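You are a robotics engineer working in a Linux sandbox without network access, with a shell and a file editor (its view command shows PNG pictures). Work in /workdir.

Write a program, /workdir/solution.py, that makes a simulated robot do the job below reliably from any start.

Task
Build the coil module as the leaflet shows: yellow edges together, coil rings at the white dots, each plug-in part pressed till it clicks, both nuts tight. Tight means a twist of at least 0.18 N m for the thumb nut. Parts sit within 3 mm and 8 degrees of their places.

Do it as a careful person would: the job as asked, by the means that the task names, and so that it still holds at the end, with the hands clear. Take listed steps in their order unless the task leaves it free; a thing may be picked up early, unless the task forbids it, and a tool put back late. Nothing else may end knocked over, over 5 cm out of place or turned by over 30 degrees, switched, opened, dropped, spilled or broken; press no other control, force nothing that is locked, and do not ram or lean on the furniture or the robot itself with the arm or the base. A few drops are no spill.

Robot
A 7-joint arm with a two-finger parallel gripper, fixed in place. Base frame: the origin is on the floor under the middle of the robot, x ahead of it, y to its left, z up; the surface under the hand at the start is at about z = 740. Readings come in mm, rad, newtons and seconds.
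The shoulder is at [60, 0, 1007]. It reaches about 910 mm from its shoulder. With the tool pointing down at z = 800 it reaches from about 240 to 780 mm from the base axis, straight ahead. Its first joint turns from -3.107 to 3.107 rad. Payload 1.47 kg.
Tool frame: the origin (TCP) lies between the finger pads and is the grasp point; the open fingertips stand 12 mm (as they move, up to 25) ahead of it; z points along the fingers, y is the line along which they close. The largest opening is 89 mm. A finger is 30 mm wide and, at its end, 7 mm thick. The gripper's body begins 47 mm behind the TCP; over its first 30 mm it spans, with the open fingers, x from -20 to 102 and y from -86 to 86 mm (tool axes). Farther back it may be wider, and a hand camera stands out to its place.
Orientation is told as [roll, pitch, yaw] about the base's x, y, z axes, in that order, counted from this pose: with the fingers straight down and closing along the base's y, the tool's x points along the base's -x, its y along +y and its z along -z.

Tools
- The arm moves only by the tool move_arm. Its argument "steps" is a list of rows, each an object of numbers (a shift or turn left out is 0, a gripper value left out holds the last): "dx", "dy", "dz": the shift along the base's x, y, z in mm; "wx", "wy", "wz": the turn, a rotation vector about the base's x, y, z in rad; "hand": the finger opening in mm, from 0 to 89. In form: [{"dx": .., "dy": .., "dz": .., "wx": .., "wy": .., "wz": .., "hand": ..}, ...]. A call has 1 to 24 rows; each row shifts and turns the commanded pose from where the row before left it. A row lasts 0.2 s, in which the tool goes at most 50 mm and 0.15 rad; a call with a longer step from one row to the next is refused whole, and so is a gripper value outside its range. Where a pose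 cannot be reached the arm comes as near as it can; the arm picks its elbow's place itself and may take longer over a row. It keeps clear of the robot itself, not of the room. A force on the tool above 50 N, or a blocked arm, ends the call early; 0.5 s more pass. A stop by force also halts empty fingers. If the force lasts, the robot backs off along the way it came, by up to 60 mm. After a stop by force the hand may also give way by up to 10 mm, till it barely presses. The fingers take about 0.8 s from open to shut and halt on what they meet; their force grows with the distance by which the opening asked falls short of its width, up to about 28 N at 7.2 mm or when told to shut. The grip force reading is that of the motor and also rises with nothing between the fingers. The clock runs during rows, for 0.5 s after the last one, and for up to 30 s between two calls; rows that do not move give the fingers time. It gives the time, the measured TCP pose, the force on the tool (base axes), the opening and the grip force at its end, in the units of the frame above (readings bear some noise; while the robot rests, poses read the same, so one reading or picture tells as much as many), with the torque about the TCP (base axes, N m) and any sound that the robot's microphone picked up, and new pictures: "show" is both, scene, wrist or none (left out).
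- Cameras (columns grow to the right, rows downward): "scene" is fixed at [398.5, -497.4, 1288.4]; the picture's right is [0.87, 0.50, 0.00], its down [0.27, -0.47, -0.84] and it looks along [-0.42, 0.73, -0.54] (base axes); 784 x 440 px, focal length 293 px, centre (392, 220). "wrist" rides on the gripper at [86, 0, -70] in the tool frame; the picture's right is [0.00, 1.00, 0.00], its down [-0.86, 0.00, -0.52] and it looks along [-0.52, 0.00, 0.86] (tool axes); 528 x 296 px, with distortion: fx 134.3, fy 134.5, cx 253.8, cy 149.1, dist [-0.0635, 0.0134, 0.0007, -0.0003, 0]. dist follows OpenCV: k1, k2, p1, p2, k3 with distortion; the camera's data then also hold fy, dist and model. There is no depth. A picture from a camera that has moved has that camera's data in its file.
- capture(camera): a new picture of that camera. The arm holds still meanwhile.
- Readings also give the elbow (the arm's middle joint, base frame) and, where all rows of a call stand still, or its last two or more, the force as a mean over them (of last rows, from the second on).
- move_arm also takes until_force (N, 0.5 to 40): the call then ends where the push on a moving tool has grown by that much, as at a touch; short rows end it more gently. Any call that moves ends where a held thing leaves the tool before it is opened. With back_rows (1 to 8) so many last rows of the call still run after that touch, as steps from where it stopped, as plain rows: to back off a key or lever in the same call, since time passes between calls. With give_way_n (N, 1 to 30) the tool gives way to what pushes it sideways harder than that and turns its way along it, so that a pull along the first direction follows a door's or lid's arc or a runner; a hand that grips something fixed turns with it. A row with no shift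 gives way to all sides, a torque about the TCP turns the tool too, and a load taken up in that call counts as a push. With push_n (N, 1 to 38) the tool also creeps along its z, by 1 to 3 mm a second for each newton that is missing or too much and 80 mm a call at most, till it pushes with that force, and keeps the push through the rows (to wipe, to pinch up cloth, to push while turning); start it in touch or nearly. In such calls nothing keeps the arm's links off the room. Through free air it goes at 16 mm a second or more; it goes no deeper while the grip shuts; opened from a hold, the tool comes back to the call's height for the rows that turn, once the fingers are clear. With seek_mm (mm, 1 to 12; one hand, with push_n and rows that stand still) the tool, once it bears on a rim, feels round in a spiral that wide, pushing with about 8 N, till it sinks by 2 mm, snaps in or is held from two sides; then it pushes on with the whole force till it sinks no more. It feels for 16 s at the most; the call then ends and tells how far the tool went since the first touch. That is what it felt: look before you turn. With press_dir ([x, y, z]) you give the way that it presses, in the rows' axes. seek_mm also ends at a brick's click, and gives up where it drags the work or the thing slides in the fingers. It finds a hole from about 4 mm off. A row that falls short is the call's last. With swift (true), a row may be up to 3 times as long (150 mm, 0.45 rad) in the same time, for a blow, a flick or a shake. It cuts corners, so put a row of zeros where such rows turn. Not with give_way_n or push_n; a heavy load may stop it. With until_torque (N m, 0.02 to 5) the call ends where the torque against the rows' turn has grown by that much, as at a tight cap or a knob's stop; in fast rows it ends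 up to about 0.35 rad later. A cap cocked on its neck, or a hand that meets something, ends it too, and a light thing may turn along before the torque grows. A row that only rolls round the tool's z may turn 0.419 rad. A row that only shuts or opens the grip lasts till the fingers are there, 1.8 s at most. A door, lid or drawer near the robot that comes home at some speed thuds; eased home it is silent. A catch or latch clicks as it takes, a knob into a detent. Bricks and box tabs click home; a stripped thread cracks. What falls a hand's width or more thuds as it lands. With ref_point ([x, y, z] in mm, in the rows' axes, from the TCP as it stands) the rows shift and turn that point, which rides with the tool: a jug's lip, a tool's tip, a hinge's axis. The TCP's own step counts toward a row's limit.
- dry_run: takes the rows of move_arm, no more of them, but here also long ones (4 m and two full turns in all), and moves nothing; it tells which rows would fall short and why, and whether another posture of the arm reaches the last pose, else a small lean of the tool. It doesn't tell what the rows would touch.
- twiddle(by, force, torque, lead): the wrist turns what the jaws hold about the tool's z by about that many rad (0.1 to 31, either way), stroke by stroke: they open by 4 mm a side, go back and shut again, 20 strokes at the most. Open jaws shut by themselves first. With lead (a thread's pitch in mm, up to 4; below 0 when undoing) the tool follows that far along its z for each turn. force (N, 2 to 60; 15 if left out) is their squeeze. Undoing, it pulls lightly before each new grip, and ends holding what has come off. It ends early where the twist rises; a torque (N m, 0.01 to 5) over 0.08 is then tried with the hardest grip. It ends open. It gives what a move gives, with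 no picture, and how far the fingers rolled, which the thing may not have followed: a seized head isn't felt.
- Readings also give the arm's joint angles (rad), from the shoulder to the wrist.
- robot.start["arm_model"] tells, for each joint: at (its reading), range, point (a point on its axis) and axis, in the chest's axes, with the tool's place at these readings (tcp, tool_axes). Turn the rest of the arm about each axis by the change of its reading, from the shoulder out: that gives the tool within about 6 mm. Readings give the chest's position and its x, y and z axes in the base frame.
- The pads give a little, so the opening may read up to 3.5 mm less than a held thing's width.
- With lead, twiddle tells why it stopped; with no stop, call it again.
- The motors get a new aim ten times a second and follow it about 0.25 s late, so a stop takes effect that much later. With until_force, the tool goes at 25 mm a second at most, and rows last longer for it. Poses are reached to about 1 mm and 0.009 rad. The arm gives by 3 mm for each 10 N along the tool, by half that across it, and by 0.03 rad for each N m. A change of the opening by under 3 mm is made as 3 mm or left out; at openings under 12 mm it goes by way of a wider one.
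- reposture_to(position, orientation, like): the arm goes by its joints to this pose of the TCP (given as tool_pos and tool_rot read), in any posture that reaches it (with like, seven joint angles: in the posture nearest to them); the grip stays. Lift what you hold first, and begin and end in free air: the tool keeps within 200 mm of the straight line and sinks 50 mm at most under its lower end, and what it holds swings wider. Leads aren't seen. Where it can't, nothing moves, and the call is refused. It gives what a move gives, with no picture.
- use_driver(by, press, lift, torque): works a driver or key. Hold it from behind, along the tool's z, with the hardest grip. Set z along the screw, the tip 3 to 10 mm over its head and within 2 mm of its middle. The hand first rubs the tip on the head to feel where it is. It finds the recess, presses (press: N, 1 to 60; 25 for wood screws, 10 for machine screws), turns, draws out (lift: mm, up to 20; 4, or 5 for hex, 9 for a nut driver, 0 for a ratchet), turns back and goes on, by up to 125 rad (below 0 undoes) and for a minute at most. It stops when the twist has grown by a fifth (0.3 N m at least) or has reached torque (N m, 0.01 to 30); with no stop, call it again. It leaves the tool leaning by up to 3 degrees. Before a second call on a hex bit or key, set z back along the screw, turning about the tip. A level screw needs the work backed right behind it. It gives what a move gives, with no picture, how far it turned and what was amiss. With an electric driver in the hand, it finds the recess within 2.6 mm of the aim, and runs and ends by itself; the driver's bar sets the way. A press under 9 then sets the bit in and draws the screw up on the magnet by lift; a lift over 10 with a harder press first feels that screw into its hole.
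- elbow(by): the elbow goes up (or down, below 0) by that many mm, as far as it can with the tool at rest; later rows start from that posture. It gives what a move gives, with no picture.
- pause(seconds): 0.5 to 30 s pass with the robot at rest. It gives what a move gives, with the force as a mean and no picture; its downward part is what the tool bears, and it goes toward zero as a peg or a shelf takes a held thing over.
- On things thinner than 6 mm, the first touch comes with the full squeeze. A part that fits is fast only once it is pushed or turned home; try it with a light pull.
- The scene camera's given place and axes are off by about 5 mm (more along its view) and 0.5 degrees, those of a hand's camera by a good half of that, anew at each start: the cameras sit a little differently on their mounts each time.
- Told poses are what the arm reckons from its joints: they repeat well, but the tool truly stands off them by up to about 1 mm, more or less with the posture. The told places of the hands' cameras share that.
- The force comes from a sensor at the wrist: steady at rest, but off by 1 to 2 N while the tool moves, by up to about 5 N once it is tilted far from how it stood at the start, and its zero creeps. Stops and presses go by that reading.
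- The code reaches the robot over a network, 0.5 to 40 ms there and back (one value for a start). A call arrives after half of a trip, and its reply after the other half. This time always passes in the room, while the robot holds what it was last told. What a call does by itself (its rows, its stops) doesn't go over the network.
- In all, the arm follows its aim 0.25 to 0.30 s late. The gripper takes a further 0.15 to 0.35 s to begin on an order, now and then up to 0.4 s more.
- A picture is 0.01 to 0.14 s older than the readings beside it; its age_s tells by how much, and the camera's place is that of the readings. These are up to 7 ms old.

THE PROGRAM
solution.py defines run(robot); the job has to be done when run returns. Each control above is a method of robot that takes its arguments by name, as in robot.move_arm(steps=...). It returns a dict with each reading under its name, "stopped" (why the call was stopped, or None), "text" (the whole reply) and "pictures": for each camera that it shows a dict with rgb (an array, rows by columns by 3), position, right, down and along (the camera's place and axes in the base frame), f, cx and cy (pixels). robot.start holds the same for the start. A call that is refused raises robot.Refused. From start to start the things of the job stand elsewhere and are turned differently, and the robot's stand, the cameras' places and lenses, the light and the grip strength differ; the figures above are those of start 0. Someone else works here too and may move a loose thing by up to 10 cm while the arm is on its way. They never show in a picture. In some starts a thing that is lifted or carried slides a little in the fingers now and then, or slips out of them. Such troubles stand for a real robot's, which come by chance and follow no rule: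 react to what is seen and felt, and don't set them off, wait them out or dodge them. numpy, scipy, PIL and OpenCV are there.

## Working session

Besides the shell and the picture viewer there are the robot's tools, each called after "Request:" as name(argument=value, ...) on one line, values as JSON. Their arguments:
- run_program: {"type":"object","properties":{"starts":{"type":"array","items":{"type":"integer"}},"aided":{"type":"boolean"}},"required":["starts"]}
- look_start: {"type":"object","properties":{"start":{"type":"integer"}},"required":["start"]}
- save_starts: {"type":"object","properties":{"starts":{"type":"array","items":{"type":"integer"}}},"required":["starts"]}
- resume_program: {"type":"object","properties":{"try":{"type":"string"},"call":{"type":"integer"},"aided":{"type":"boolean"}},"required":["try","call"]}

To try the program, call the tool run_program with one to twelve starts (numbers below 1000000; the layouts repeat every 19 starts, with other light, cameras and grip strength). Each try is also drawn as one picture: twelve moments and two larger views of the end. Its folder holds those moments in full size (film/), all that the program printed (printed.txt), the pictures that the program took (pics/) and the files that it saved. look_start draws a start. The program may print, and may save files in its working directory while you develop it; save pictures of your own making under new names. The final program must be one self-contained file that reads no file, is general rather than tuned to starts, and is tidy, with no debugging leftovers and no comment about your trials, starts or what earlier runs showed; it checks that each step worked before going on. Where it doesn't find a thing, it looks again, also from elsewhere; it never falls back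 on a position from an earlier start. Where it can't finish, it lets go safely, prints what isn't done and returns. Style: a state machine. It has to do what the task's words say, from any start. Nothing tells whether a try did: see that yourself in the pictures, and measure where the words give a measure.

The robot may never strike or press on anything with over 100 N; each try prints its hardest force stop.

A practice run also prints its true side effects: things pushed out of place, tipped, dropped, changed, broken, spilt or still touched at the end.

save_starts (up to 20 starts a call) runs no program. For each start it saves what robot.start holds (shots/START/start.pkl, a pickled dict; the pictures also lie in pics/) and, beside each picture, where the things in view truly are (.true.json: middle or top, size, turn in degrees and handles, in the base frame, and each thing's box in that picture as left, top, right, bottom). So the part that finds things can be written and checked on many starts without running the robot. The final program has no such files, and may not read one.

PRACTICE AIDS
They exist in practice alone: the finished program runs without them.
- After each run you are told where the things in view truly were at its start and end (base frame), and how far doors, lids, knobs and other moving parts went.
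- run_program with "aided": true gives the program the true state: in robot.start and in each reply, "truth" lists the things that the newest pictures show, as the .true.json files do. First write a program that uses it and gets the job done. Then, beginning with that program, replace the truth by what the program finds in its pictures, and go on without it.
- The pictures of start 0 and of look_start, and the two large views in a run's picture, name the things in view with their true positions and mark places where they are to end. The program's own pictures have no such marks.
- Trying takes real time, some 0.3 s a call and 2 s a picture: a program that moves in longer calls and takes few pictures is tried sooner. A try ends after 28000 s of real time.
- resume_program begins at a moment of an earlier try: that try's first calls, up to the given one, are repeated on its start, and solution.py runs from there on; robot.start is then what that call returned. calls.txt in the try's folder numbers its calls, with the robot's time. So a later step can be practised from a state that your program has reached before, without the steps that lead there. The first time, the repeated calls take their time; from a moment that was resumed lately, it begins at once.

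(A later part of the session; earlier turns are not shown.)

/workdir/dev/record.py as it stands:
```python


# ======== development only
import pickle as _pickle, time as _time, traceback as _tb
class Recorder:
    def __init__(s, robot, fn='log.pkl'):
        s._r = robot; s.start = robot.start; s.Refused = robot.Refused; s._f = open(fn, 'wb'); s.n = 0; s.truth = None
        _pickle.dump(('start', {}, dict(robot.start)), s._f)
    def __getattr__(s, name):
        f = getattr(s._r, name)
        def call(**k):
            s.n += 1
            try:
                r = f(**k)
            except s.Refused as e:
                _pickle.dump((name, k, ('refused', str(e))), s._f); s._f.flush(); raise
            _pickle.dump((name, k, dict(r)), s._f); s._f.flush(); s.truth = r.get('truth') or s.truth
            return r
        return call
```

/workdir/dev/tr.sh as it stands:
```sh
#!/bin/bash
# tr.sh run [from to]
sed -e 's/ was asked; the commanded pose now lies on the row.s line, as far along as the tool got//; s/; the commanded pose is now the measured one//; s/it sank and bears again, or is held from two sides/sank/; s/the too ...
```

```bash
cd /workdir; ls runs | tail -20; W=170 dev/tr.sh 020_start0 | tail -70
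```

```text
016_start12
016_start13
016_start18
016_start2
016_start3
016_start4
016_start5
017_start11
018_start0
018_start11
018_start2
018_start3
019_start0
019_start11
019_start2
019_start3
020_start0
020_start11
020_start2
020_start3
[0 t=0 r=0] inspect
    board 0.69 at [259.8 730.4 773.3] tilt 7 TO [-0.8  0.6 -0.3]
    FIT board w38 o50/50 lean 12>15 c1.3 hold [ 2.4  0.  29.8]
      13 {'uf': 6} F[ 0.  -0.5  0.1] gap 49.9   
      14 0.0 F[0.2 0.3 3.7] gap 36.1   
      in_hand [-0.3  0.   0.9] [-0.  -1.7  0. ] TO(tool) [ 0.5 -0.2  0.2] tilt 1/2
[23 t=44 r=47] thread
      24 {'uf': 5} F[ 0.3 -0.5 -2.2] gap 36.1 left 6.2 off [ 0.2 -0.1]   
      25 {'uf': 5} F[ 0.  -0.6 -2.4] gap 36.1 left -0.2 off [0.2 0.1]  #3: touch 
      26 50.0 F[-0.1 -0.3  0. ] gap 49.5 left -0.1 off [0.1 0.4]   
      seating -0.5 0.44
[28 t=53 r=56] inspect
    fuse 0.70 at [753.5  16.4 743.9] tilt 91 TO [-69.5  64.6   5.1]
    stop fuse w29 o41/41 lean 2>0 c2.1 hold [  0.  -24.7  18.5]
      45 {'uf': 6} F[ 0.1 -0.4  0. ] gap 41.6   
      46 0.0 F[ 0.2 -0.4  0. ] gap 29.3   
      in_hand [-0.2  0.   0.2] [-0.  -0.2  0. ]
[50 t=105 r=113] set_down
      51 {'uf': 3} F[-0.2 -0.4  0.3] gap 29.3 left -0.1 off [-0.  -0.3]  #10: touch 
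      52 41.0 F[-0.2 -0.3  0. ] gap 41.1 left -0.1 off [-0.  -0.2]   
[53 t=110 r=118] inspect
    fuse 0.67 at [677.4   4.3 744.4] tilt 87 TO [ 6.6 76.7  4.6]
    stop fuse w29 o37/41 lean 42>45 c4.3 hold [  0.  -25.3  32.4]
      69 {'uf': 6} F[-0.3 -0.1  0. ] gap 37.2   
      70 0.0 F[ 0.1 -0.1  0.3] gap 28.8   
      in_hand [0.2 0.  0.6] [-0.  -0.5 -0. ]
[79 t=155 r=163] set_down
      80 {'uf': 3} F[ 0.1 -0.2  0.5] gap 28.8 left -0.1 off [ 0.4 -0.5]  #10: touch 
      81 41.0 F[ 0.2 -0.1 -0.1] gap 41.1 left -0.1 off [ 0.4 -0.4]   
    FIT fuse w9 o21/21 lean 0>0 c0.3 hold [-0.   0.  35.8]
      89 {'uf': 6} F[ 0.1 -0.2  0. ] gap 21.1   
      90 0.0 F[ 0.  -0.3 -0.3] gap 9.2   
      in_hand [ 0.  -0.   0.2] [ 0.   0.3 -0. ]
      module by board 0.45 [0.3 0.7 0.3] 0.04
      module by board 0.45 [ 0.2  0.5 -0.3] 0.01
[99 t=187 r=196] plug
      100 {'uf': 3} F[0.2 0.  0.5] gap 9.2 left 7.9 off [0.  0.4]  #8: touch 
      101 {'push_n': 6} F[ 0.  -1.   4.8] gap 9.2 left 6.9 off [-0.   0.3]   
      102 {'push_n': 12} F[-1.7 -3.3 10.6] gap 9.2 left 5.2 off [-0.   0.6]   
      103 {'push_n': 18} F[-2.5 -4.3 13. ] gap 9.2 left 0.6 off [-0.   0.5] snap  
      104 21.0 F[ 0.2  0.1 -0.2] gap 20.9 left 0.6 off [-0.5  0.1]   
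[112 t=209 r=221] finish
!! The coil module is built.
END ['board', 'fuse']
```

```bash
cd /workdir; for s in 2 3 11; do echo == $s; W=150 dev/tr.sh 020_start$s | sed -n '/fuse/,$p'; done
```

```text
== 2
    fuse 0.70 at [656.3  52.9 743.7] tilt 86 TO [-82.3  25.1  12.3]
    stop fuse w29 o41/41 lean 4>0 c1.8 hold [ 0.  24.7 16.5]
!! pick: the fuse is not as it was seen
[64 t=140 r=146] recover
      65 41.0 F[ 0.1 -0.2  0.1] gap 40.4   
[66 t=143 r=147] inspect
!! the fuse is not where it was
    fuse 0.70 at [656.3  52.9 743.7] tilt 86 TO [-82.3  25.1  12.3]
[72 t=156 r=160] inspect
    fuse 0.70 at [750.6  28.2 743.9] tilt 93 TO [-176.6   49.8   12.1]
    stop fuse w29 o41/41 lean 4>0 c2.2 hold [ 0.  26.2 18.5]
      85 {'uf': 6} F[-0.2 -0.3  0. ] gap 40.4   
      86 0.0 F[-0.2 -0.2  0.3] gap 29.2   
      in_hand [ 0.1  0.  -0.9] [-0.   1.7 -0. ]
[91 t=198 r=208] set_down
      92 {'uf': 3} F[0.  0.  0.4] gap 29.2 left 1.3 off [-0.4  0.6]  #9: touch 
      93 41.0 F[ 0.1 -0.1  0.2] gap 41.2 left 1.3 off [-0.4  0.6]   
[94 t=203 r=212] inspect
    fuse 0.69 at [656.7  15.5 744. ] tilt 93 TO [-82.7  62.5  12. ]
    stop fuse w29 o41/41 lean 3>0 c1.7 hold [  0.  -24.7  18.5]
      107 {'uf': 6} F[-0.2 -0.1  0.4] gap 41.2   
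      108 0.0 F[0.  0.1 0.1] gap 28.8   
      in_hand [ 0.1 -0.  -0.3] [-0.   2.1  0. ]
[116 t=250 r=267] set_down
      117 {'uf': 3} F[0.1 0.1 0.7] gap 28.8 left 0.2 off [0.  0.1]  #10: touch 
      118 41.0 F[-0.2 -0.1  0.2] gap 41.2 left 0.1 off [0.  0.1]   
[119 t=255 r=272] inspect
    fuse 0.64 at [657.1  15.5 743.8] tilt 89 TO [-83.1  62.5  12.2]
    stop fuse w29 o41/41 lean 1>0 c1.7 hold [  0.  -24.7  18.5]
      134 {'uf': 6} F[ 0.  -0.1  0.4] gap 41.2   
      135 0.0 F[ 0.  -0.3  1.1] gap 29.2   
      in_hand [-0.2  0.   1.4] [-0.   0.1 -0. ]
[140 t=304 r=322] set_down
      141 {'uf': 3} F[-0.3  0.   0.7] gap 29.2 left -0.8 off [-0.4  0.2]  #10: touch 
      142 41.0 F[0.1 0.  0.5] gap 41.2 left -0.8 off [-0.3  0.2]   
[143 t=309 r=326] inspect
    fuse 0.65 at [656.9  16.  743.2] tilt 89 TO [-82.9  62.   12.8]
    stop fuse w29 o41/41 lean 1>0 c1.7 hold [  0.  -24.7  18.5]
      161 {'uf': 6} F[ 0.3 -0.4  0. ] gap 41.2   
      162 0.0 F[0.3 0.2 0.2] gap 28.8   
      in_hand [-0.2  0.  -1.2] [ 0.  -0.2 -0. ]
[166 t=358 r=378] set_down
      167 {'uf': 3} F[-0.1  0.1  0. ] gap 28.8 left -0.1 off [-0.   0.1]  #9: touch 
      168 41.0 F[0.2 0.4 0.1] gap 41.2 left -0.1 off [-0.   0.1]   
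[169 t=363 r=383] inspect
    fuse 0.65 at [657.4  15.9 744. ] tilt 84 TO [-83.4  62.1  12. ]
    stop fuse w29 o37/41 lean 54>30 c3.5 hold [ 0.  22.5 37.5]
      185 {'uf': 6} F[0.2 0.5 0. ] gap 37.2   
      186 0.0 F[0.1 0.6 0. ] gap 28.8   
      in_hand [ 0.2 -0.   0.2] [0.  0.1 0. ]
[192 t=404 r=426] set_down
      193 {'uf': 3} F[0.6 0.4 1. ] gap 28.8 left 0.1 off [-0.5  0. ]  #9: touch 
      194 41.0 F[0.  0.4 0.3] gap 41.2 left 0.1 off [-0.5  0. ]   
    FIT fuse w9 o21/21 lean 0>0 c1.1 hold [-0.   0.  41.8]
      204 {'uf': 6} F[0.2 0.3 0.1] gap 21.1   
      205 0.0 F[0.2 0.2 0.2] gap 9.2   
      in_hand [-0.   0.  -1.9] [-0.   0.4  0. ]
      module by board 0.48 [-0.3  0.2  0.2] -0.26
      module by board 0.49 [0.2 0.2 0.2] -0.06
[211 t=432 r=458] plug
      212 {'uf': 3} F[0.3 0.3 1.1] gap 9.2 left 9.4 off [-0.   0.4]  #6: touch 
      213 {'push_n': 6} F[-1.  -1.2  5. ] gap 9.2 left 8.8 off [0.2 0.2]   
      214 {'push_n': 12} F[-2.  -1.6 11.3] gap 9.2 left 8.1 off [0.4 1. ]   
      215 {'push_n': 18} F[-1.3 -1.4  8.7] gap 9.2 left 2.3 off [0.7 1.3] snap  
      216 21.0 F[0.3 0.6 0. ] gap 21.1 left 2.3 off [0.6 1.3]   
[224 t=454 r=483] finish
!! The coil module is built.
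END ['board', 'fuse']
== 3
    fuse 0.66 at [608.8 114.9 753.7] tilt 88 TO [-158.8  -22.9   -4.7]
    stop fuse w29 o41/41 lean 2>0 c2.0 hold [ 0.  24.7 18.5]
      48 {'uf': 6} F[ 0.   0.3 -0.1] gap 40.6   
      49 0.0 F[-0.2 -0.2 -0.4] gap 29.2   
      in_hand [-0.1 -0.  -1.4] [ 0.  -0.4 -0. ]
[56 t=118 r=120] set_down
      57 {'uf': 3} F[-0.5  0.   0.2] gap 29.2 left 1.2 off [-0.   0.1]  #9: touch 
      58 41.0 F[-0.3 -0.1 -0.2] gap 41.3 left 1.1 off [-0.3  0.1]   
[59 t=123 r=124] inspect
    fuse 0.66 at [655.7   1.7 742.8] tilt 94 TO [-205.7   90.3    6.2]
    stop fuse w29 o41/41 lean 4>0 c2.0 hold [ 0.  26.2 18.5]
      71 {'uf': 6} F[-0.1 -0.1 -0.1] gap 41.3   
      72 0.0 F[-0.6  0.   0.3] gap 28.9   
      in_hand [-0.1  0.  -0.7] [-0.  -0.6  0. ]
[77 t=160 r=160] set_down
      78 {'uf': 3} F[-0.5 -0.4  0.1] gap 28.9 left -0.2 off [0.3 0.1]  #9: touch 
      79 41.0 F[-0.1 -0.2 -0.3] gap 41.3 left -0.2 off [0.3 0.1]   
[80 t=164 r=164] inspect
    fuse 0.67 at [656.2   1.4 743.1] tilt 95 TO [-206.2   90.6    5.9]
    stop fuse w29 o41/41 lean 5>0 c2.2 hold [ 0.  26.2 12.5]
      93 {'uf': 6} F[-0.2 -0.2 -0.4] gap 41.3   
      94 0.0 F[-0.1 -0.1 -0.7] gap 29.2   
      in_hand [-0.  -0.  -0.3] [ 0.  0. -0.]
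[98 t=201 r=200] set_down
      99 {'uf': 3} F[-0.3  0.   0.3] gap 29.2 left 1.2 off [-0.7 -0. ]  #8: touch 
      100 41.0 F[-0.5 -0.3  0. ] gap 41.3 left 1.2 off [-0.7 -0. ]   
[101 t=206 r=204] inspect
    fuse 0.69 at [655.4   1.1 743.3] tilt 94 TO [-205.4   90.9    5.7]
    stop fuse w29 o41/41 lean 4>0 c2.0 hold [ 0.  26.2 18.5]
      118 {'uf': 6} F[-0.1  0.  -0.1] gap 41.3   
      119 0.0 F[ 0.1  0.2 -0.3] gap 29.2   
      in_hand [-0.1  0.  -0.6] [-0.  -0.5 -0. ]
[124 t=247 r=243] set_down
      125 {'uf': 3} F[0.  0.  0.1] gap 29.2 left -0.4 off [-0.  -0.5]  #9: touch 
      126 41.0 F[ 0.1  0.1 -0.3] gap 41.3 left -0.5 off [-0.  -0.5]   
[127 t=252 r=247] inspect
    fuse 0.68 at [655.9   1.1 743.2] tilt 91 TO [-205.9   90.9    5.8]
    stop fuse w29 o41/41 lean 1>0 c1.7 hold [ 0.  24.7 18.5]
      145 {'uf': 6} F[ 0.  -0.1 -0.1] gap 41.3   
      146 0.0 F[ 0.  -0.3  0.5] gap 29.2   
      in_hand [-0.   0.   1.1] [-0.   0.5 -0. ]
[151 t=295 r=291] set_down
      152 {'uf': 3} F[-0.3  0.   0.6] gap 29.2 left -1.9 off [-0.7 -0.1]  #10: touch 
      153 41.0 F[-0.1 -0.2  0.1] gap 41.3 left -1.9 off [-0.7 -0.1]   
[154 t=299 r=295] inspect
    fuse 0.67 at [655.4   2.1 742.9] tilt 91 TO [-205.4   89.9    6.1]
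    stop fuse w29 o41/41 lean 3>0 c2.0 hold [ 0.  26.2 18.5]
      172 {'uf': 6} F[-0.3 -0.1 -0.1] gap 41.3   
      173 0.0 F[-0.2 -0.2 -0.3] gap 29.2   
      in_hand [-0.1  0.   0.4] [0.  0.1 0. ]
[177 t=342 r=333] set_down
      178 {'uf': 3} F[0.  0.2 0.3] gap 29.2 left -0.7 off [-0.2  0.4]  #9: touch 
      179 41.0 F[ 0.   0.  -0.2] gap 41.7 left -0.7 off [-0.3  0.5]   
[180 t=346 r=337] inspect
    fuse 0.67 at [655.5   2.2 742.6] tilt 95 TO [-205.5   89.8    6.4]
    stop fuse w29 o41/41 lean 3>7 c2.5 hold [ 0.  26.8 21. ]
      198 {'uf': 6} F[ 0.2  0.3 -0.1] gap 41.3   
      199 0.0 F[-0.2  0.2 -0.3] gap 29.2   
      in_hand [-0.3 -0.  -0.7] [-0.  -1.8  0. ]
[204 t=395 r=385] set_down
      205 {'uf': 3} F[-0.1  0.2 -0.1] gap 29.2 left -0.2 off [0.1 0.2]  #10: touch 
      206 41.0 F[ 0.2  0.2 -0.5] gap 41.3 left -0.2 off [0.1 0.2]   
[207 t=400 r=389] inspect
    fuse 0.65 at [656.3  -0.6 743.2] tilt 90 TO [-206.3   92.6    5.8]
    stop fuse w29 o41/41 lean 1>0 c1.7 hold [ 0.  24.7 18.5]
      228 {'uf': 6} F[-0.3  0.2 -0.3] gap 41.3   
      229 0.0 F[-0.3  0.1  0.1] gap 28.9   
      in_hand [-0.   0.  -1.1] [-0.  2.  0.]
[239 t=456 r=445] set_down
      240 {'uf': 3} F[-0.2  0.2  0.1] gap 28.9 left 0.1 off [-0. -0.]  #9: touch 
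      241 41.0 F[-0.5  0.1 -0.1] gap 41.3 left 0.0 off [-0.1  0.1]   
[242 t=461 r=450] inspect
    fuse 0.67 at [655.8   0.6 742.8] tilt 94 TO [-205.8   91.4    6.2]
    stop fuse w29 o41/41 lean 4>0 c2.0 hold [ 0.  26.2 16.5]
      261 {'uf': 6} F[-0.3  0.  -0.1] gap 41.3   
      262 0.0 F[-0.2  0.1 -0.4] gap 29.2   
      in_hand [-0.1 -0.  -0.6] [-0.  -0.3 -0. ]
[267 t=504 r=492] set_down
      268 {'uf': 3} F[-0.5 -0.1 -0.1] gap 29.2 left -0.7 off [0.3 0.2]  #10: touch 
      269 41.0 F[-0.5  0.  -0.4] gap 41.3 left -0.8 off [0.3 0.2]   
HALT
END ['board']
== 11
    fuse 0.72 at [679.9  -1.2 745. ] tilt 87 TO [ -9.9 174.2  22. ]
    stop fuse w29 o41/41 lean 4>0 c1.2 hold [  0.  -23.2  22.5]
      43 {'uf': 6} F[ 0.3 -0.2 -0.1] gap 40.3   
      44 0.0 F[ 0.1 -0.3  0. ] gap 29.3   
      in_hand [-0.1 -0.  -0.2] [0.  0.2 0. ]
[49 t=116 r=129] set_down
      50 {'uf': 3} F[ 0.4 -0.1  0.4] gap 29.3 left 1.0 off [-0.1  0.5]  #9: touch 
      51 41.0 F[ 0.3 -0.2  0. ] gap 41.2 left 0.9 off [-0.2  0.6]   
[52 t=120 r=132] inspect
    fuse 0.72 at [657.6 -39.6 744.5] tilt 94 TO [ 12.4 212.6  22.5]
    stop fuse w29 o34/37 lean 56>38 c6.3 hold [  0.  -24.6  30.8]
      67 {'uf': 6} F[ 0.3  0.1 -0.2] gap 34.5   
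      68 0.0 F[ 0.2 -0.3 -0.1] gap 29.3   
      in_hand [-0.1  0.  -0. ] [-0.  -0.4 -0. ]
[77 t=161 r=176] set_down
      78 {'uf': 3} F[-0.1 -0.2  0.4] gap 28.7 left 7.8 off [ 0.6 -0. ]  #5: touch 
      79 37.0 F[ 0.2 -0.1  0. ] gap 37.1 left 7.8 off [ 0.6 -0. ]   
    FIT fuse w9 o21/21 lean 0>0 c0.3 hold [-0.   0.  35.8]
!! pick: the fuse is not as it was seen
[85 t=178 r=189] recover
      86 21.2 F[0.2 0.1 0.2] gap 21.2   
[87 t=180 r=190] inspect
!! the fuse is not where it was
    fuse 1.00 at [563.3  47.1 764.5] tilt 0 TO [106.7 125.9   2.5]
[93 t=193 r=203] inspect
    fuse 0.41 at [937.7 262.5 752.6] tilt 18 TO [-267.7  -89.5   14.4]
!! there is no way to take the fuse as it lies
[102 t=211 r=243] inspect
    fuse 0.42 at [937.4 262.6 755.2] tilt 9 TO [-267.4  -89.6   11.8]
!! there is no way to take the fuse as it lies
[111 t=247 r=292] inspect
    fuse 0.47 at [939.3 261.1 758.2] tilt 24 TO [-269.3  -88.1    8.8]
!! there is no way to take the fuse as it lies
[120 t=285 r=336] inspect
    fuse 0.45 at [940.  260.9 756.9] tilt 27 TO [-270.   -87.9   10.1]
!! there is no way to take the fuse as it lies
[129 t=320 r=380] survey
    leaf 52 chas 36 rack 64 tray 64 hold 61 cove 58 cove 45 nut 76 slee 68 rela 66 capa 65 slee 65 term 65 rela 64 nut 62 fuse 61 coil 53 coil 53 coil
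[178 t=407 r=481] find_module
      module by board 0.57 [0.4 0.2 0. ] -0.20
[184 t=446 r=506] inspect
    fuse 0.70 at [550.5  37.6 757.8] tilt 104 TO [119.5 135.4   9.2]
    stop fuse w29 o41/41 lean 14>0 c2.5 hold [  0.  -24.7  16.5]
      200 {'uf': 6} F[ 0.4 -0.1  0. ] gap 41.2   
      201 0.0 F[ 0.4  0.1 -0.1] gap 29.3   
      in_hand [-0.1  0.  -0.3] [0.  1.4 0. ]
[210 t=519 r=584] set_down
      211 {'uf': 3} F[0.7 0.1 0.3] gap 29.3 left 0.3 off [-0.2 -0.1]  #8: touch 
      212 41.0 F[ 0.6  0.  -0.1] gap 41.2 left 0.2 off [-0.3 -0.1]   
[213 t=524 r=589] inspect
    fuse 0.69 at [653.  -10.4 744.6] tilt 90 TO [ 17.  183.4  22.4]
    stop fuse w29 o37/37 lean 53>37 c5.2 hold [  0.  -24.6  30.8]
      228 {'uf': 6} F[ 0.8  0.3 -0.3] gap 37.1   
      229 0.0 F[ 0.9  0.1 -0.6] gap 28.7   
      in_hand [0.6 0.  1.2] [ 0.   0.3 -0. ]
[236 t=559 r=627] set_down
      237 {'uf': 3} F[ 0.4 -0.1 -0.3] gap 28.7 left 7.8 off [0.2 0.1]  #5: touch 
      238 37.0 F[ 0.6  0.  -0.2] gap 37.1 left 7.8 off [0.2 0.1]   
    FIT fuse w9 o21/21 lean 0>0 c0.3 hold [-0.   0.  35.8]
      247 {'uf': 6} F[ 0.6  0.1 -0.2] gap 21.2   
      248 0.0 F[ 0.3 -0.1 -0.3] gap 9.3   
      in_hand [ 0.1 -0.   1.6] [-0.   0.6  0. ]
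      module by board 0.49 [ 0.6 -0.1  0.2] -0.02
      module by board 0.48 [0.1 0.1 0. ] 0.01
[260 t=594 r=667] plug
      261 {'uf': 3} F[0.3 0.5 1.3] gap 9.3 left 6.4 off [0.2 0.2]  #9: touch 
      262 {'push_n': 6} F[-0.9 -1.3  6.1] gap 9.3 left 5.2 off [0.  0.4]   
      263 {'push_n': 12} F[-2.3 -3.1 10. ] gap 9.3 left 3.6 off [-0.2  0.6]   
      264 {'push_n': 18} F[-2.  -3.8 11.9] gap 9.3 left -1.5 off [0.1 0.8] snap  
      265 21.0 F[ 0.3  0.3 -0.1] gap 20.9 left -1.4 off [-0.3  0.5]   
[273 t=616 r=692] finish
!! The coil module is built.
END ['board', 'fuse']
```

```bash
cd /workdir; cat src/g_search.py src/h_relief.py src/e_hand.py
```

```text
# ---------------------------------------------------------------- finding things in pictures

# the paint by which a loose thing is spotted, and where on the thing that paint centres
MARKS = {"coil": ("black", (RING_X, 0, 52.5)), "capacitor": ("blue", (0, 0, 24)), "relay": ("orange", (0, 0, 21)),
         "terminal": ("green", (0, 0, 14)), "fuse": ("red", (0, 0, 19)), "nut": ("yellow", (0, 0, 9)),
         "sleeve": ("white", (0, 0, 38)), "cover": ("dark", (0, 0, 18)), "board": ("dark", (0, 0, 18)),
         **{kind: ("grey", (0, 0, 10)) for kind in ("chassis", "rack", "tray", "holder", "board rest", "cover rest")},
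         "leaflet foot": ("grey", (0, 0, 15))}
FREE, FLAT = np.ones(6), np.array([1.0, 1, 0, 0, 0, 1])


def tumbles(tilts, spins, step):
    """Rotations with the given tilts of a thing's z axis and spins about it, at all headings."""
    return Rotation.from_euler("ZXZ", lattice(np.arange(0, 360, step), tilts, spins), degrees=True).as_matrix()


ANY_WAY_UP = np.r_[tumbles([0], [0], 10), tumbles([20, 45, 135, 180], np.arange(0, 360, 30), 30),
                   tumbles([70, 84, 96, 110], [0, 22, -22, 50, -50, 90, -90, 130, -130, 158, -158, 180], 12)]
ANY_AXIS = np.r_[tumbles([0, 180], [0], 360), tumbles([20, 40, 60, 75, 90, 105, 120, 140, 160], [0], 12)]


def nearness(views, points, mask="clear"):
    """For each view and point, how much the view has to say about it."""
    offsets = (points - view.eye.astype(points.dtype) for view in views)
    merits = np.array([sample(getattr(view, mask), view.project(points)) / np.sqrt(np.einsum("ij,ij->i", offset, offset))
                       for view, offset in zip(views, offsets)])
    return merits * (merits > np.minimum(0.7 * merits.max(0), 1 / 370))


def rate(shape, frames, views, blur):
    """How well the shape at each of the frames explains the views."""
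    merits = nearness(views, frames[:, :3, :3] @ shape.middle + frames[:, :3, 3], "within")
    total, weight = np.zeros(len(frames)), 0.25 * merits.max(0) + 1e-9
    for view, merit in zip(views, merits):
        chosen = np.nonzero(merit)[0]
        for part in (chosen[k:k + 1000] for k in range(0, len(chosen), 1000)):
            score, seen = view.agreement(shape, frames[part], blur)
            total[part] += score * seen * merit[part]
            weight[part] += seen * merit[part]
    return total / weight


def grounded(shape, frames, highest):
    """The frames, raised or lowered till the shape's foot is between the table and that height over it."""
    foot = (frames[:, 2, :3] @ shape.extremes.T).min(1) + frames[:, 2, 3] - TABLE_Z
    frames[:, 2, 3] += np.clip(foot, -0.5, highest) - foot
    return frames


def improve(kind, frame, views, freedom, scale=4.0, highest=20):
    """The best pose near a rough one, found by ever finer random trials."""
    shape, random = SHAPES[kind], np.random.default_rng(1)
    spread = np.diag(np.repeat((scale, 1.3 * scale / shape.radius), 3) * freedom)
    for blur in (2, 2, 2, 0.8, 0.8, 0.8, 0.8):
        steps = np.r_[np.zeros((1, 6)), random.normal(size=(50 if freedom is FLAT else 130, 6)) @ spread]
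        rotations = turns(steps[:, 3:]) @ frame[:3, :3]
        trials = poses(apply(frame, shape.middle) + steps[:, :3] - rotations @ shape.middle, rotations)
        scores = rate(shape, grounded(shape, trials, highest), views, blur)
        best = np.argsort(-scores)[:len(steps) // 10]
        frame = nudged(frame @ pose(shape.middle), steps[best].mean(0)) @ pose(-shape.middle)
        frame = grounded(shape, frame[None], highest)[0]
        values, vectors = np.linalg.eigh(0.6 * np.cov(steps[best].T) + 0.35 * spread.T @ spread)
        spread = (vectors * np.sqrt(np.maximum(values, 0))).T
    return Thing(kind, frame, rate(shape, frame[None], views, 0.8)[0])


def best_guesses(kind, frames, views, freedom, count, highest=20):
    """The `count` most promising and distinct of many guessed poses, each improved; best first."""
    shape = SHAPES[kind]
    scores = rate(shape, grounded(shape, frames, highest), views, 2)
    marks = shape.middle + np.outer((-1, 1), Z) * shape.radius if kind in ROUND else shape.corners[[0, -1]]
    marks = frames[:, :3, :3] @ marks.T + frames[:, :3, 3:]
    found = []
    least = max(0.1, 0.7 * scores.max(initial=0))
    while len(found) < count and scores.max(initial=0) > least:
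        best = scores.argmax()
        found.append(improve(kind, frames[best], views, freedom, highest=highest))
        scores[np.abs(marks - marks[best]).max((1, 2)) < max(8, 0.3 * shape.radius)] = 0
    return sorted(found, key=lambda thing: -thing.score)


def votes(views, points, paint, merits=None):
    """How much the views agree that there is that paint at each point."""
    merits = nearness(views, points) if merits is None else merits
    total = np.zeros(len(points))
    for view, merit in zip(views, merits):
        seen = np.nonzero(merit)[0]
        total[seen] += merit[seen] * sample(view.paints[PAINTS.index(paint)], view.project(points[seen]))
    return total / (merits.sum(0) + 0.1 * merits.max(0) + 1e-9) * ((merits > 0).sum(0) > 1)


class Space:
    """A block of the room over the table, in which the views are searched for patches of paint."""

    STEP = 3.5

    def __init__(self, views, frame, half_width, half_depth, possible, height=85):
        axes = [np.arange(-half_width, half_width, self.STEP), np.arange(-half_depth, half_depth, self.STEP),
                np.arange(3, height, self.STEP)]
        self.views, self.size = views, [len(axis) for axis in axes]
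        self.points = apply(frame, lattice(*axes)).astype(np.float32)
        self.open = np.nonzero(possible(self.points))[0]
        for view in views:
            table = cv2.erode(view.paints[PAINTS.index("table")] * view.clear, np.ones((5, 5)))
            self.open = self.open[sample(table, view.project(self.points[self.open])) < 0.9]
        self.merits = nearness(views, self.points[self.open])

    def patches(self, paint, count, known=()):
        """The middles of the clearest patches of that paint that are not on known things."""
        vote = np.zeros(len(self.points), np.float32)
        vote[self.open] = votes(self.views, self.points[self.open], paint, self.merits) ** 2
        vote[vote < 0.15] = 0
        whole = vote.copy()
        for thing in known:
            near = np.nonzero(vote)[0]
            near = near[np.linalg.norm(self.points[near] - thing.centre, axis=1) < thing.shape.radius + 5]
            vote[near[thing.distance(self.points[near]) < 5]] = 0
        vote = ndimage.gaussian_filter(vote.reshape(self.size), 1.4, mode="constant", truncate=2.5)
        vote -= 1.3 * ndimage.uniform_filter(whole.reshape(self.size), 15, mode="constant")
        peaks = np.nonzero(((vote == ndimage.maximum_filter(vote, 5)) & (vote > 0.04)).ravel())[0]
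        return self.points[peaks[np.argsort(-vote.ravel()[peaks])[:count]]].astype(float)


def spot(kind, patch, views, highest=20):
    """Likely poses of a thing whose marking paint is at the patch."""
    marks = MARKS[kind][1] + np.outer((-24, -12, 0, 12, 24) if kind == "sleeve" else [0], Z)
    attitudes = ANY_AXIS if kind in ROUND else ANY_WAY_UP
    guesses = np.concatenate([poses(patch - attitudes @ mark, attitudes) for mark in marks])
    guesses = guesses[np.abs(grounded(SHAPES[kind], guesses.copy(), highest) - guesses)[:, 2, 3] < 8]
    return best_guesses(kind, guesses, views, FREE, 4, highest)


def fit(things, views, freedoms, others=(), reaches=(2.5, 2, 1.5, 1.2, 1.2), calibrate=False):
    """Sets the things' outlines on the pictures' edges, and with `calibrate` the camera on its mount.

    Returns the share of the outlines that found an edge."""
    camera = views[0].camera
    for reach in reaches:
        stiffness = [np.repeat((0.05, 0.05 * thing.shape.radius ** 2), 3) / (freedom ** 2 + 1e-12)
                     for thing, freedom in zip(things, freedoms)]
        normal = np.diag(np.concatenate(stiffness + [np.repeat((0.1, 1e4), 3) * (1 if calibrate else 1e12)]))
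        pull, support = np.zeros(len(normal)), [[0.0]]
        for index, thing in enumerate(things):
            slots = np.r_[6 * index:6 * index + 6, -6:0]
            for view in itertools.compress(views, nearness(views, thing.centre[None], "within")[:, 0]):
                edges = Edges(thing, view, reach, in_the_way(thing, view, others))
                on_mount = (-edges.rows(view.eye).reshape(-1, 3) @ view.told[:3, :3]).reshape(-1, 6)
                rows = np.c_[edges.rows(thing.centre), on_mount]
                normal[np.ix_(slots, slots)] += rows.T @ (rows * edges.weights[:, None])
                pull[slots] += rows.T @ (edges.weights * edges.misses)
                support.append(edges.weights)
        steps = 1.2 * np.linalg.solve(normal, pull).reshape(-1, 6)
        for thing, step in zip(things, steps):
            thing.frame = nudged(thing.frame @ pose(thing.shape.middle), step) @ pose(-thing.shape.middle)
        if calibrate:
            camera.mount = nudged(camera.mount, steps[-1])
    return np.concatenate(support).mean()


def in_the_way(thing, view, others):
    """Those of the other things that may hide some of the thing."""
    sight = view.eye - thing.centre
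    result = []
    for other in others:
        offset = other.centre - thing.centre
        aside = offset - sight * np.clip(offset @ sight / (sight @ sight), 0, 1)
        if other is not thing and other.kind != "cover" and np.linalg.norm(aside) < thing.shape.radius + other.shape.radius:
            result.append(other)
    return result


def find_bench(views):
    """A frame at the middle of the bench's front edge, y to the back, and the bench's half width."""
    axis = np.arange(-1000, 1000, 6.0)
    points = lattice(axis, axis, [TABLE_Z])
    table = np.max([sample(view.paints[0] * view.clear, view.project(points)) for view in views], 0) > 0.5
    table = ndimage.binary_opening(table.reshape(len(axis), -1), np.ones((4, 4)))
    labels = ndimage.label(ndimage.binary_closing(table, np.ones((17, 17))))[0]
    points = points[(labels == np.bincount(labels.ravel())[1:].argmax() + 1).ravel() & table.ravel()]
    angles = np.radians(np.arange(-180, 180, 0.5))
    depths = points[::3, :2] @ np.array([np.cos(angles), np.sin(angles)])
    fronts = np.percentile(depths, 0.3, axis=0)
    best = ((depths < fronts + 30).sum(0) * (fronts > 100)).argmax()
    frame = flat_pose(*(direction(angles[best]) * fronts[best])[:2], TABLE_Z, angles[best] - math.pi / 2)
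    local = apply(inverse(frame), points)
    left, right = np.percentile(local[local[:, 1] < 250, 0], (0.3, 99.7))
    return frame @ pose(((left + right) / 2, 0, 0)), (right - left) / 2


def find_plate(kind, views, frame, half_width, half_depth, headings, known):
    """The likeliest pose of a big flat thing round the frame, off the known things."""
    paint, mark = MARKS[kind]
    level = 16 if kind in ("board", "cover") else 0
    spots = apply(frame, lattice(np.arange(-half_width, half_width, 8), np.arange(-half_depth, half_depth, 8), [level]))
    spots = spots[votes(views, spots + mark[2] * Z, paint) > 0.4]
    for other, height in itertools.product(known, (5, 20)):
        spots = spots[other.distance(spots + (height - level) * Z) > 10]
    yaws = heading(frame[:3, 0]) + np.radians(headings)
    guesses = poses(np.repeat(spots, len(yaws), 0), np.tile(turns(np.outer(yaws, Z)), (len(spots), 1, 1)))
    found = best_guesses(kind, guesses, views, FREE if level else FLAT, 4)
    return next((thing for thing in found if all(other.distance(thing.centre[None]) > 5 for other in known)), None)
# ---------------------------------------------------------------- room to move

BENCH_DEPTH = 640.0


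def disc(radius):
    return cv2.getStructuringElement(cv2.MORPH_ELLIPSE, (2 * round(radius) + 1,) * 2)


class Relief:
    """How high everything stands over the table, as a map along the bench."""

    CELL, SIZE, CORNER = 1.5, (1120, 880), (-840, -560, 0)

    def __init__(self, bench, things, clutter=None):
        self.back = inverse(bench @ pose(self.CORNER))
        self.map = np.zeros(self.SIZE, np.float32) if clutter is None else clutter.copy()
        self._widened = {}
        for thing in things:
            for hull in thing.shape.hulls:
                self._raise(self.back @ thing.frame, hull)

    def _raise(self, frame, hull):
        corners = apply(frame, hull.points)[:, :2] / self.CELL
        low = np.clip(np.floor(corners.min(0) - 0.5), 0, self.SIZE).astype(int)
        high = np.clip(np.ceil(corners.max(0) + 1.5), 0, self.SIZE).astype(int)
        cells = lattice(*map(np.arange, low, high)) * self.CELL
        normals = hull.equations[:, :3] @ frame[:3, :3].T
        offsets = hull.equations[:, 3] - normals @ frame[:3, 3] - 0.5 * self.CELL * np.hypot(*normals[:, :2].T)
        upward = normals[:, 2] > 1e-4
        levels = -(cells @ normals[:, :2].T + offsets) / np.where(upward, normals[:, 2], np.minimum(normals[:, 2], -1e-4))
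        top = np.minimum(levels[:, upward].min(1), apply(frame, hull.points)[:, 2].max())
        patch = self.map[low[0]:high[0], low[1]:high[1]]
        patch[:] = np.maximum(patch, (top * (top >= levels[:, ~upward].max(1))).reshape(patch.shape))

    def heights(self, points, margin):
        """The greatest height within the margin round each point."""
        step = 1 if margin < 8 else 4
        if margin not in self._widened:
            coarse = cv2.dilate(self.map, np.ones((step, step)))[::step, ::step]
            self._widened[margin] = cv2.dilate(coarse, disc(margin / self.CELL / step))
        widened = self._widened[margin]
        cells = (points @ self.back[:2, :3].T + self.back[:2, 3]) / (self.CELL * step) + 0.5
        return widened[tuple(np.clip(cells[..., k], 0, widened.shape[k] - 1).astype(int) for k in (0, 1))]

    def shortfall(self, tools, points, margin, headroom):
        """How far each of the tool poses must rise for its points to be clear; negative if they are."""
        placed = points @ tools[..., :3, :3].swapaxes(-1, -2) + tools[..., None, :3, 3]
        return (self.heights(placed, margin) + TABLE_Z + headroom - placed[..., 2]).max(-1, initial=-np.inf)

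    def arm_shortfall(self, links):
        _, elbow, wrist, tool = (link[:3, 3] for link in links)
        flange = apply(links[-1], np.outer((-185, -225, -265), Z))
        points = np.r_[flange, np.linspace(elbow, wrist, 8), [(wrist + flange[-1]) / 2]]
        return self.shortfall(np.eye(4), points, 45, 58.0)
# ---------------------------------------------------------------- the hand's room

def fingertip(gap):
    """How far the fingertips stand ahead of the TCP."""
    return math.sqrt(55.0 ** 2 - (gap / 2 - 9) ** 2) - 29.5


def hand_boxes(gap, narrowest=None):
    """Lower and upper corners (tool frame) of boxes round the hand while it closes from `gap`."""
    half, inner = gap / 2, (gap if narrowest is None else narrowest) / 2
    near, far = sorted((fingertip(gap), fingertip(2 * inner)))
    finger = [((-15, inner, near - 14), (15, half + 6.5, far)),
              ((-15, inner, near - 36), (15, half + 12.5, far - 14)),
              ((-16, inner, near - 47), (16, half + 19, far - 36)),
              ((-16, inner, near - 55), (16, half + 26, far - 47)),
              ((-17, inner, near - 62), (17, half + 33, far - 55)),
              ((-17, 0, -95), (17, 54.5 + 0.72 * half, far - 62))]
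    finger += [((low[0], -high[1], low[2]), (high[0], -low[1], high[2])) for low, high in finger]
    body = [((-21, -48, -77), (27, 48, -47)), ((-38, -53, -150), (38, 53, -77)),
            ((70, -18, -108), (112, 18, -65)), ((30, -14, -150), (100, 14, -92))]
    return np.array(finger + body, float).transpose(1, 0, 2)


def box_corners(low, high):
    picks = np.array(list(itertools.product((0, 1), repeat=3)))
    return low[:, None] + picks * (high - low)[:, None]


def box_points(low, high, spacing):
    """Points all over the faces of boxes."""
    points = []
    for first, last in zip(low, high):
        grid = lattice(*[np.linspace(a, b, math.ceil((b - a) / spacing) + 1) for a, b in zip(first, last)])
        points.append(grid[((grid == first) | (grid == last)).any(1)])
    return np.concatenate(points)


@functools.cache
def hand_points(gap, narrowest=None):
    """Points on the fingertips, on the fingers' upper parts and on the body."""
    low, high = hand_boxes(gap, narrowest)
    groups = ([0, 1, 6, 7], 3.0), ([2, 3, 4, 8, 9, 10], 6.0), ([5, 11, 12, 13, 14, 15], 14.0)
    return [box_points(low[group], high[group], spacing) for group, spacing in groups]


def hand_margins(gap, narrowest, margin):
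    """The hand's points in groups, each with the room it needs beside it and under it."""
    return zip(hand_points(gap, narrowest), (margin, margin + 1.5, 10), (1.0 + margin / 4, 3.0, 8.0))
```

```bash
cd /workdir; cat dev/t_moves.py dev/t_plan.py dev/build.py; sed -n 1,200p dev/trace.py
```

```text
exec(open('dev/base.py').read())
def world_of(n):
    st,_=survey(n);kin=Kinematics(st)
    w=World(kin.shoulder,[View(p,Camera()) for p in st['pictures'].values()])
    w.bench,w.half_width,m,T=pickle.load(open('dev/stock%d.pkl'%n,'rb'));w.bare,w.explained=pickle.load(open('dev/bare%d.pkl'%n,'rb'))
    for k in COUNTS: w.loose+=sorted([Thing(*t) for t in T if t[0]==k],key=lambda t:-t.score)[:COUNTS[k]]
    w.big={t[0]:Thing(*t) for t in T if t[0] not in COUNTS}
    return kin,w
def desc(m):
    a=m.thing.frame@m.hold;b=m.target@m.hold
    return '%s%s w%.0f o%d/%d %.0f>%.0f c%.1f'%('F' if m.final else 's',m.thing.kind[:3],m.pinch.width,m.opening,m.release,np.degrees(lean_of(a)),np.degrees(lean_of(b)),m.cost)
def sim(n,verbose=True):
    kin,w=world_of(n);t0=time.time();out=[];count=0
    for kind,places in leaflet_steps():
        places=list(places);tries=0
        while places:
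            m=None
            for t in w.candidates(kind):
                m=w.plan(kin,t,[w.chassis.frame@p for p in places])
                if m: break
            tries+=1
            if m is None or tries>3:
                out.append('\n   !!STUCK %s %s\n'%(kind,[(apply(inverse(w.bench),t.centre).round().tolist(),int(np.degrees(np.arccos(min(1,t.frame[2,2]))))) for t in w.candidates(kind)]))
                for t in w.candidates(kind): w.forget(t)
                w.fitted+=[(kind,p) for p in places];break
            w.forget(t);count+=1
            if verbose or m.cost>3.5: out.append(desc(m))
            if m.final:
                k=np.argmin([gap_between(w.chassis.frame@p,m.target)[0] for p in places]);w.fitted.append((kind,places.pop(k)));tries=0
            else: w.remember(Thing(kind,m.target,1.0))
    print(n,'%d moves %.0fs'%(count,time.time()-t0),' | '.join(out),flush=True)
if __name__=='__main__':
    for n in map(int,sys.argv[2:]): sim(n,sys.argv[1]=='v')
exec(open('dev/base.py').read())
NAMES={'coil':'plug-in coil','sleeve':'spacer sleeve','cover':'guard cover','board':'circuit board','chassis':'module chassis','relay':'relay','capacitor':'capacitor'}
def stock_world(n):
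    st,pics=survey(n);cam=Camera();V=[xview(p,cam) for p in pics];t0=time.time();kin=Kinematics(st)
    w=World(kin.shoulder,V);w.take_stock(V)
    print(n,'%.0fs'%(time.time()-t0),' '.join('%s %.0f'%(k[:7],100*t.score) for k,t in w.big.items()),'|',' '.join('%s %s'%(k[:4],','.join('%.0f'%(100*t.score) for t in w.loose if t.kind==k)) for k in COUNTS))
    msg=''
    for k,name in NAMES.items():
        mine=[x for x in w.things() if x.kind==k]
        d=[min([np.linalg.norm(x.centre-t['centre']) for x in mine]+[999]) for t in truth(n,name)]
        if d and max(d)>3.5: msg+=' %s %s'%(k[:4],' '.join('%.0f'%e for e in sorted(d) if e>3.5))
    print('   err',msg,'missing',{k:w.missing(k) for k in COUNTS if w.missing(k)},'nut tilt',[int(np.degrees(np.arccos(x.frame[2,2]))) for x in w.loose if x.kind=='nut'],flush=True)
    pickle.dump((w.bench,w.half_width,cam.mount,[(x.kind,x.frame,x.score) for x in w.things()]),open('dev/stock%d.pkl'%n,'wb'))
    pickle.dump((w.bare,w.explained),open('dev/bare%d.pkl'%n,'wb'))
if __name__=='__main__':
    for n in map(int,sys.argv[1:]): stock_world(n)
import sys,glob,os,base64
"""build.py [final] [resume=<try>:<call>] [code...]"""
os.chdir('/workdir')
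s='\n\n'.join(open(f).read() for f in sorted(glob.glob('src/*.py')))
if 'final' not in sys.argv:
    s+='\n'+open('dev/record.py').read()+open('dev/trace.py').read()
    for a in sys.argv[1:]:
        if a.startswith('resume='):
            t,c=a[7:].split(':');s+='RESUME = (%d, %r)\n'%(int(c),base64.b64encode(open('runs/%s/state_%04d.pkl'%(t,int(c)),'rb').read()).decode())
        elif a.startswith('skip='):
            for t in a[5:].split(','):
                import pickle
                st=pickle.load(open('runs/%s/log.pkl'%t,'rb'))[2];f=sorted(glob.glob('runs/%s/state_*.pkl'%t))[0]
                s+='SKIP[%d] = (0, %r)\n'%(round(st['tool_pos'][0]),base64.b64encode(open(f,'rb').read()).decode())
        elif a.endswith('.py'): s+='\n'+open('dev/'+a).read()
        else: s+='\n'+a+'\n'
open('solution.py','w').write(s)
compile(s,'solution.py','exec')

import base64 as _b64, zlib as _zlib, sys as _sys
_LOG = open('trace.txt', 'w')
_print = print
def note(*a): _print(*a, file=_LOG, flush=True)
def print(*a): note('!!', *a); _print(*a)
np.set_printoptions(precision=1, suppress=True, linewidth=200)
def _plain(t): return (t.kind, t.frame, float(t.score))
def _state(job):
    w = dict(job.world.__dict__); w.pop('cells')
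    w['big'] = {k: _plain(t) for k, t in w['big'].items()}; w['loose'] = [_plain(t) for t in w['loose']]
    return dict(world=w, mount=job.arm.camera.mount, table=job.arm.camera.table, kin=job.arm.kinematics.__dict__,
                part=job.part and _plain(job.part))
def _restore(robot, S):
    job = Job.__new__(Job); arm = job.arm = Arm.__new__(Arm)
    arm.robot, arm.reading, arm.heard, arm.load = robot, robot.start, '', np.zeros((0, 3))
    arm.kinematics = Kinematics.__new__(Kinematics); arm.kinematics.__dict__.update(S['kin'])
    arm.camera = Camera(); arm.camera.mount, arm.camera.table = S['mount'], S['table']
    w = job.world = World.__new__(World); w.__dict__.update(S['world'])
    size = np.array(Relief.SIZE) // 4
    w.cells = (lattice(*map(np.arange, size), [0]) * 4 * Relief.CELL + Relief.CORNER).reshape(*size, 3)
    w.big = {k: Thing(*t) for k, t in w.big.items()}; w.loose = [Thing(*t) for t in w.loose]
    job.begin()
    return job
def _desc(m):
    a = m.thing.frame @ m.hold; b = m.target @ m.hold
    return '%s %s w%.0f o%d/%d lean %.0f>%.0f c%.1f hold %s' % ('FIT' if m.final else 'stop', m.thing.kind, m.pinch.width, m.opening, m.release, np.degrees(lean_of(a)), np.degrees(lean_of(b)), m.cost, m.hold[:3, 3])
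def _instrument(job, rec, base=0):
    import functools as ft
    t0 = _time.time()
    for name in [n for n in STATES if hasattr(job, n)]:
        def make(f, name):
            @ft.wraps(f)
            def g():
                job._n = 0 if name == 'count_in' else getattr(job, '_n', 0) + (name == 'inspect')
                if job.setbacks > LIMIT or job._n > 9: raise _Halt
                if name == 'choose':
                    open('state_%04d.pkl' % (rec.n + base), 'wb').write(_zlib.compress(_pickle.dumps(_state(job))))
                    if STOP(job): return None
                note('[%d t=%.0f r=%.0f] %s' % (rec.n + base, job.arm.reading['time'], _time.time() - t0, name))
                r = f()
                if name == 'plan' and job.move: note('   ', _desc(job.move))
                if name == 'inspect': note('    %s %.2f at %s tilt %.0f' % (job.part.kind, job.part.score, job.part.centre, np.degrees(np.arccos(np.clip(job.part.frame[2, 2], -1, 1)))), _near_truth(job, job.part))
                if name == 'survey': note('   ', ' '.join('%s %.0f' % (t.kind[:4], 100 * t.score) for t in job.world.things()))
                return r
            return g
        setattr(job, name, make(getattr(job, name), name))
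    call = job.arm.call
    def traced(control, **k):
        r = call(control, **k); R = job.arm.reading
        k = {} if control == 'reposture_to' else k
        special = control == 'twiddle' or 'push_n' in k or 'until_force' in k or not r or R.get('heard') or (control == 'move_arm' and k['steps'] and set(k['steps'][0]) == {'hand'})
        if special:
            left = ' left %.1f off %s' % (job.height_left(), (job.arm.tool @ inverse(job.hold) - job.move.target)[:2, 3]) if job.hold is not None and job.height_left() < 130 and np.linalg.norm((job.arm.tool @ inverse(job.hold) - job.move.target)[:2, 3]) < 20 else ''
            text = ' | '.join(l for l in R['text'].split('\n') if not l.startswith(('time', 'tool_', 'contact_f', 'mean f', 'finger_', 'joint', 'elbow', 'chest', 'heard', 'truth', 'stopped', 'moment' if control != 'twiddle' else '#')))[:330] if control == 'twiddle' or 'push_n' in k else ''
            note('      %d %s F%s gap %.1f%s' % (rec.n + base, {a: b for a, b in k.items() if a not in ('steps', 'press_dir')} or (k['steps'][0].get('hand', '') if k else control), np.array(R['contact_force']), R['finger_gap'], left), R.get('heard') or '', (R['stopped'] or '').replace('stopped in row ', '#').replace('the force on the tool changed by as much as', 'touch')[:140], text)
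        return r
    job.arm.call = traced
    G = globals()
    def spy(name, say):
        f = G[name]
        def g(*a, **k):
            r = f(*a, **k); note('     ', name, say(r, *a)); return r
        G[name] = g
    def slip(r, move, hold, tool, *a):
        d = difference(inverse(r) @ pose(move.thing.shape.middle), inverse(hold) @ pose(move.thing.shape.middle)); return '%s %s' % (d[:3], np.degrees(d[3:])) + _held_truth(job, Thing(move.thing.kind, tool @ inverse(r)), tool)
    spy('in_hand', slip); spy('seating', lambda r, *a: '%.1f %.2f' % r[:2])
    lm = job.world.locate_module
    def located(views, by, **k):
        a = job.world.chassis.frame; r = lm(views, by, **k); d = difference(job.world.chassis.frame, a); note('      module by %s %.2f %s %.2f' % (by, r, d[:3], np.degrees(d[5]))); return r
    job.world.__class__.locate_module, job.world.__class__._lm = (lambda s, v, b, **k: located(v, b, **k)), None
def _near_truth(job, thing):
    T = job.arm.robot.truth
    d = [np.array(t['centre']) - thing.centre for t in T or [] if 'centre' in t]
    return 'truth off %s' % min(d, key=np.linalg.norm) if d else ''
def _held_truth(job, thing, tool):
    T = [t for t in job.arm.robot.truth or [] if 'centre' in t]
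    t = min(T, key=lambda t: np.linalg.norm(t['centre'] - thing.centre), default=None)
    if t is None or np.linalg.norm(t['centre'] - thing.centre) > 25: return ''
    return ' truth off(tool) %s tilt %s/%.0f' % ((t['centre'] - thing.centre) @ tool[:3, :3], t.get('tilt'), np.degrees(np.arccos(min(1, thing.frame[2, 2]))))
STATES = 'survey find_module count_in search choose inspect plan pick carry set_down plug tamp thread screw try_again verify recover give_up finish draw_chassis nudge put_back'.split()
def STOP(job): return False
def SETUP(job): pass
RESUME = None
SKIP = {}
LIMIT = 7
class _Halt(Exception): pass
def run(robot):
    rec = Recorder(robot)
    RESUME = globals()['RESUME'] or SKIP.get(round(robot.start['tool_pos'][0]))
    if RESUME:
        job = _restore(rec, _pickle.loads(_zlib.decompress(_b64.b64decode(RESUME[1])))); _instrument(job, rec, RESUME[0]); SETUP(job); first = job.choose
    else:
        job = Job(rec); _instrument(job, rec); SETUP(job); first = job.survey
    try: job.run(first)
    except _Halt: note('HALT')
    except Exception: note(_tb.format_exc()); raise
    note('END', [k for k, _ in job.world.fitted])
```

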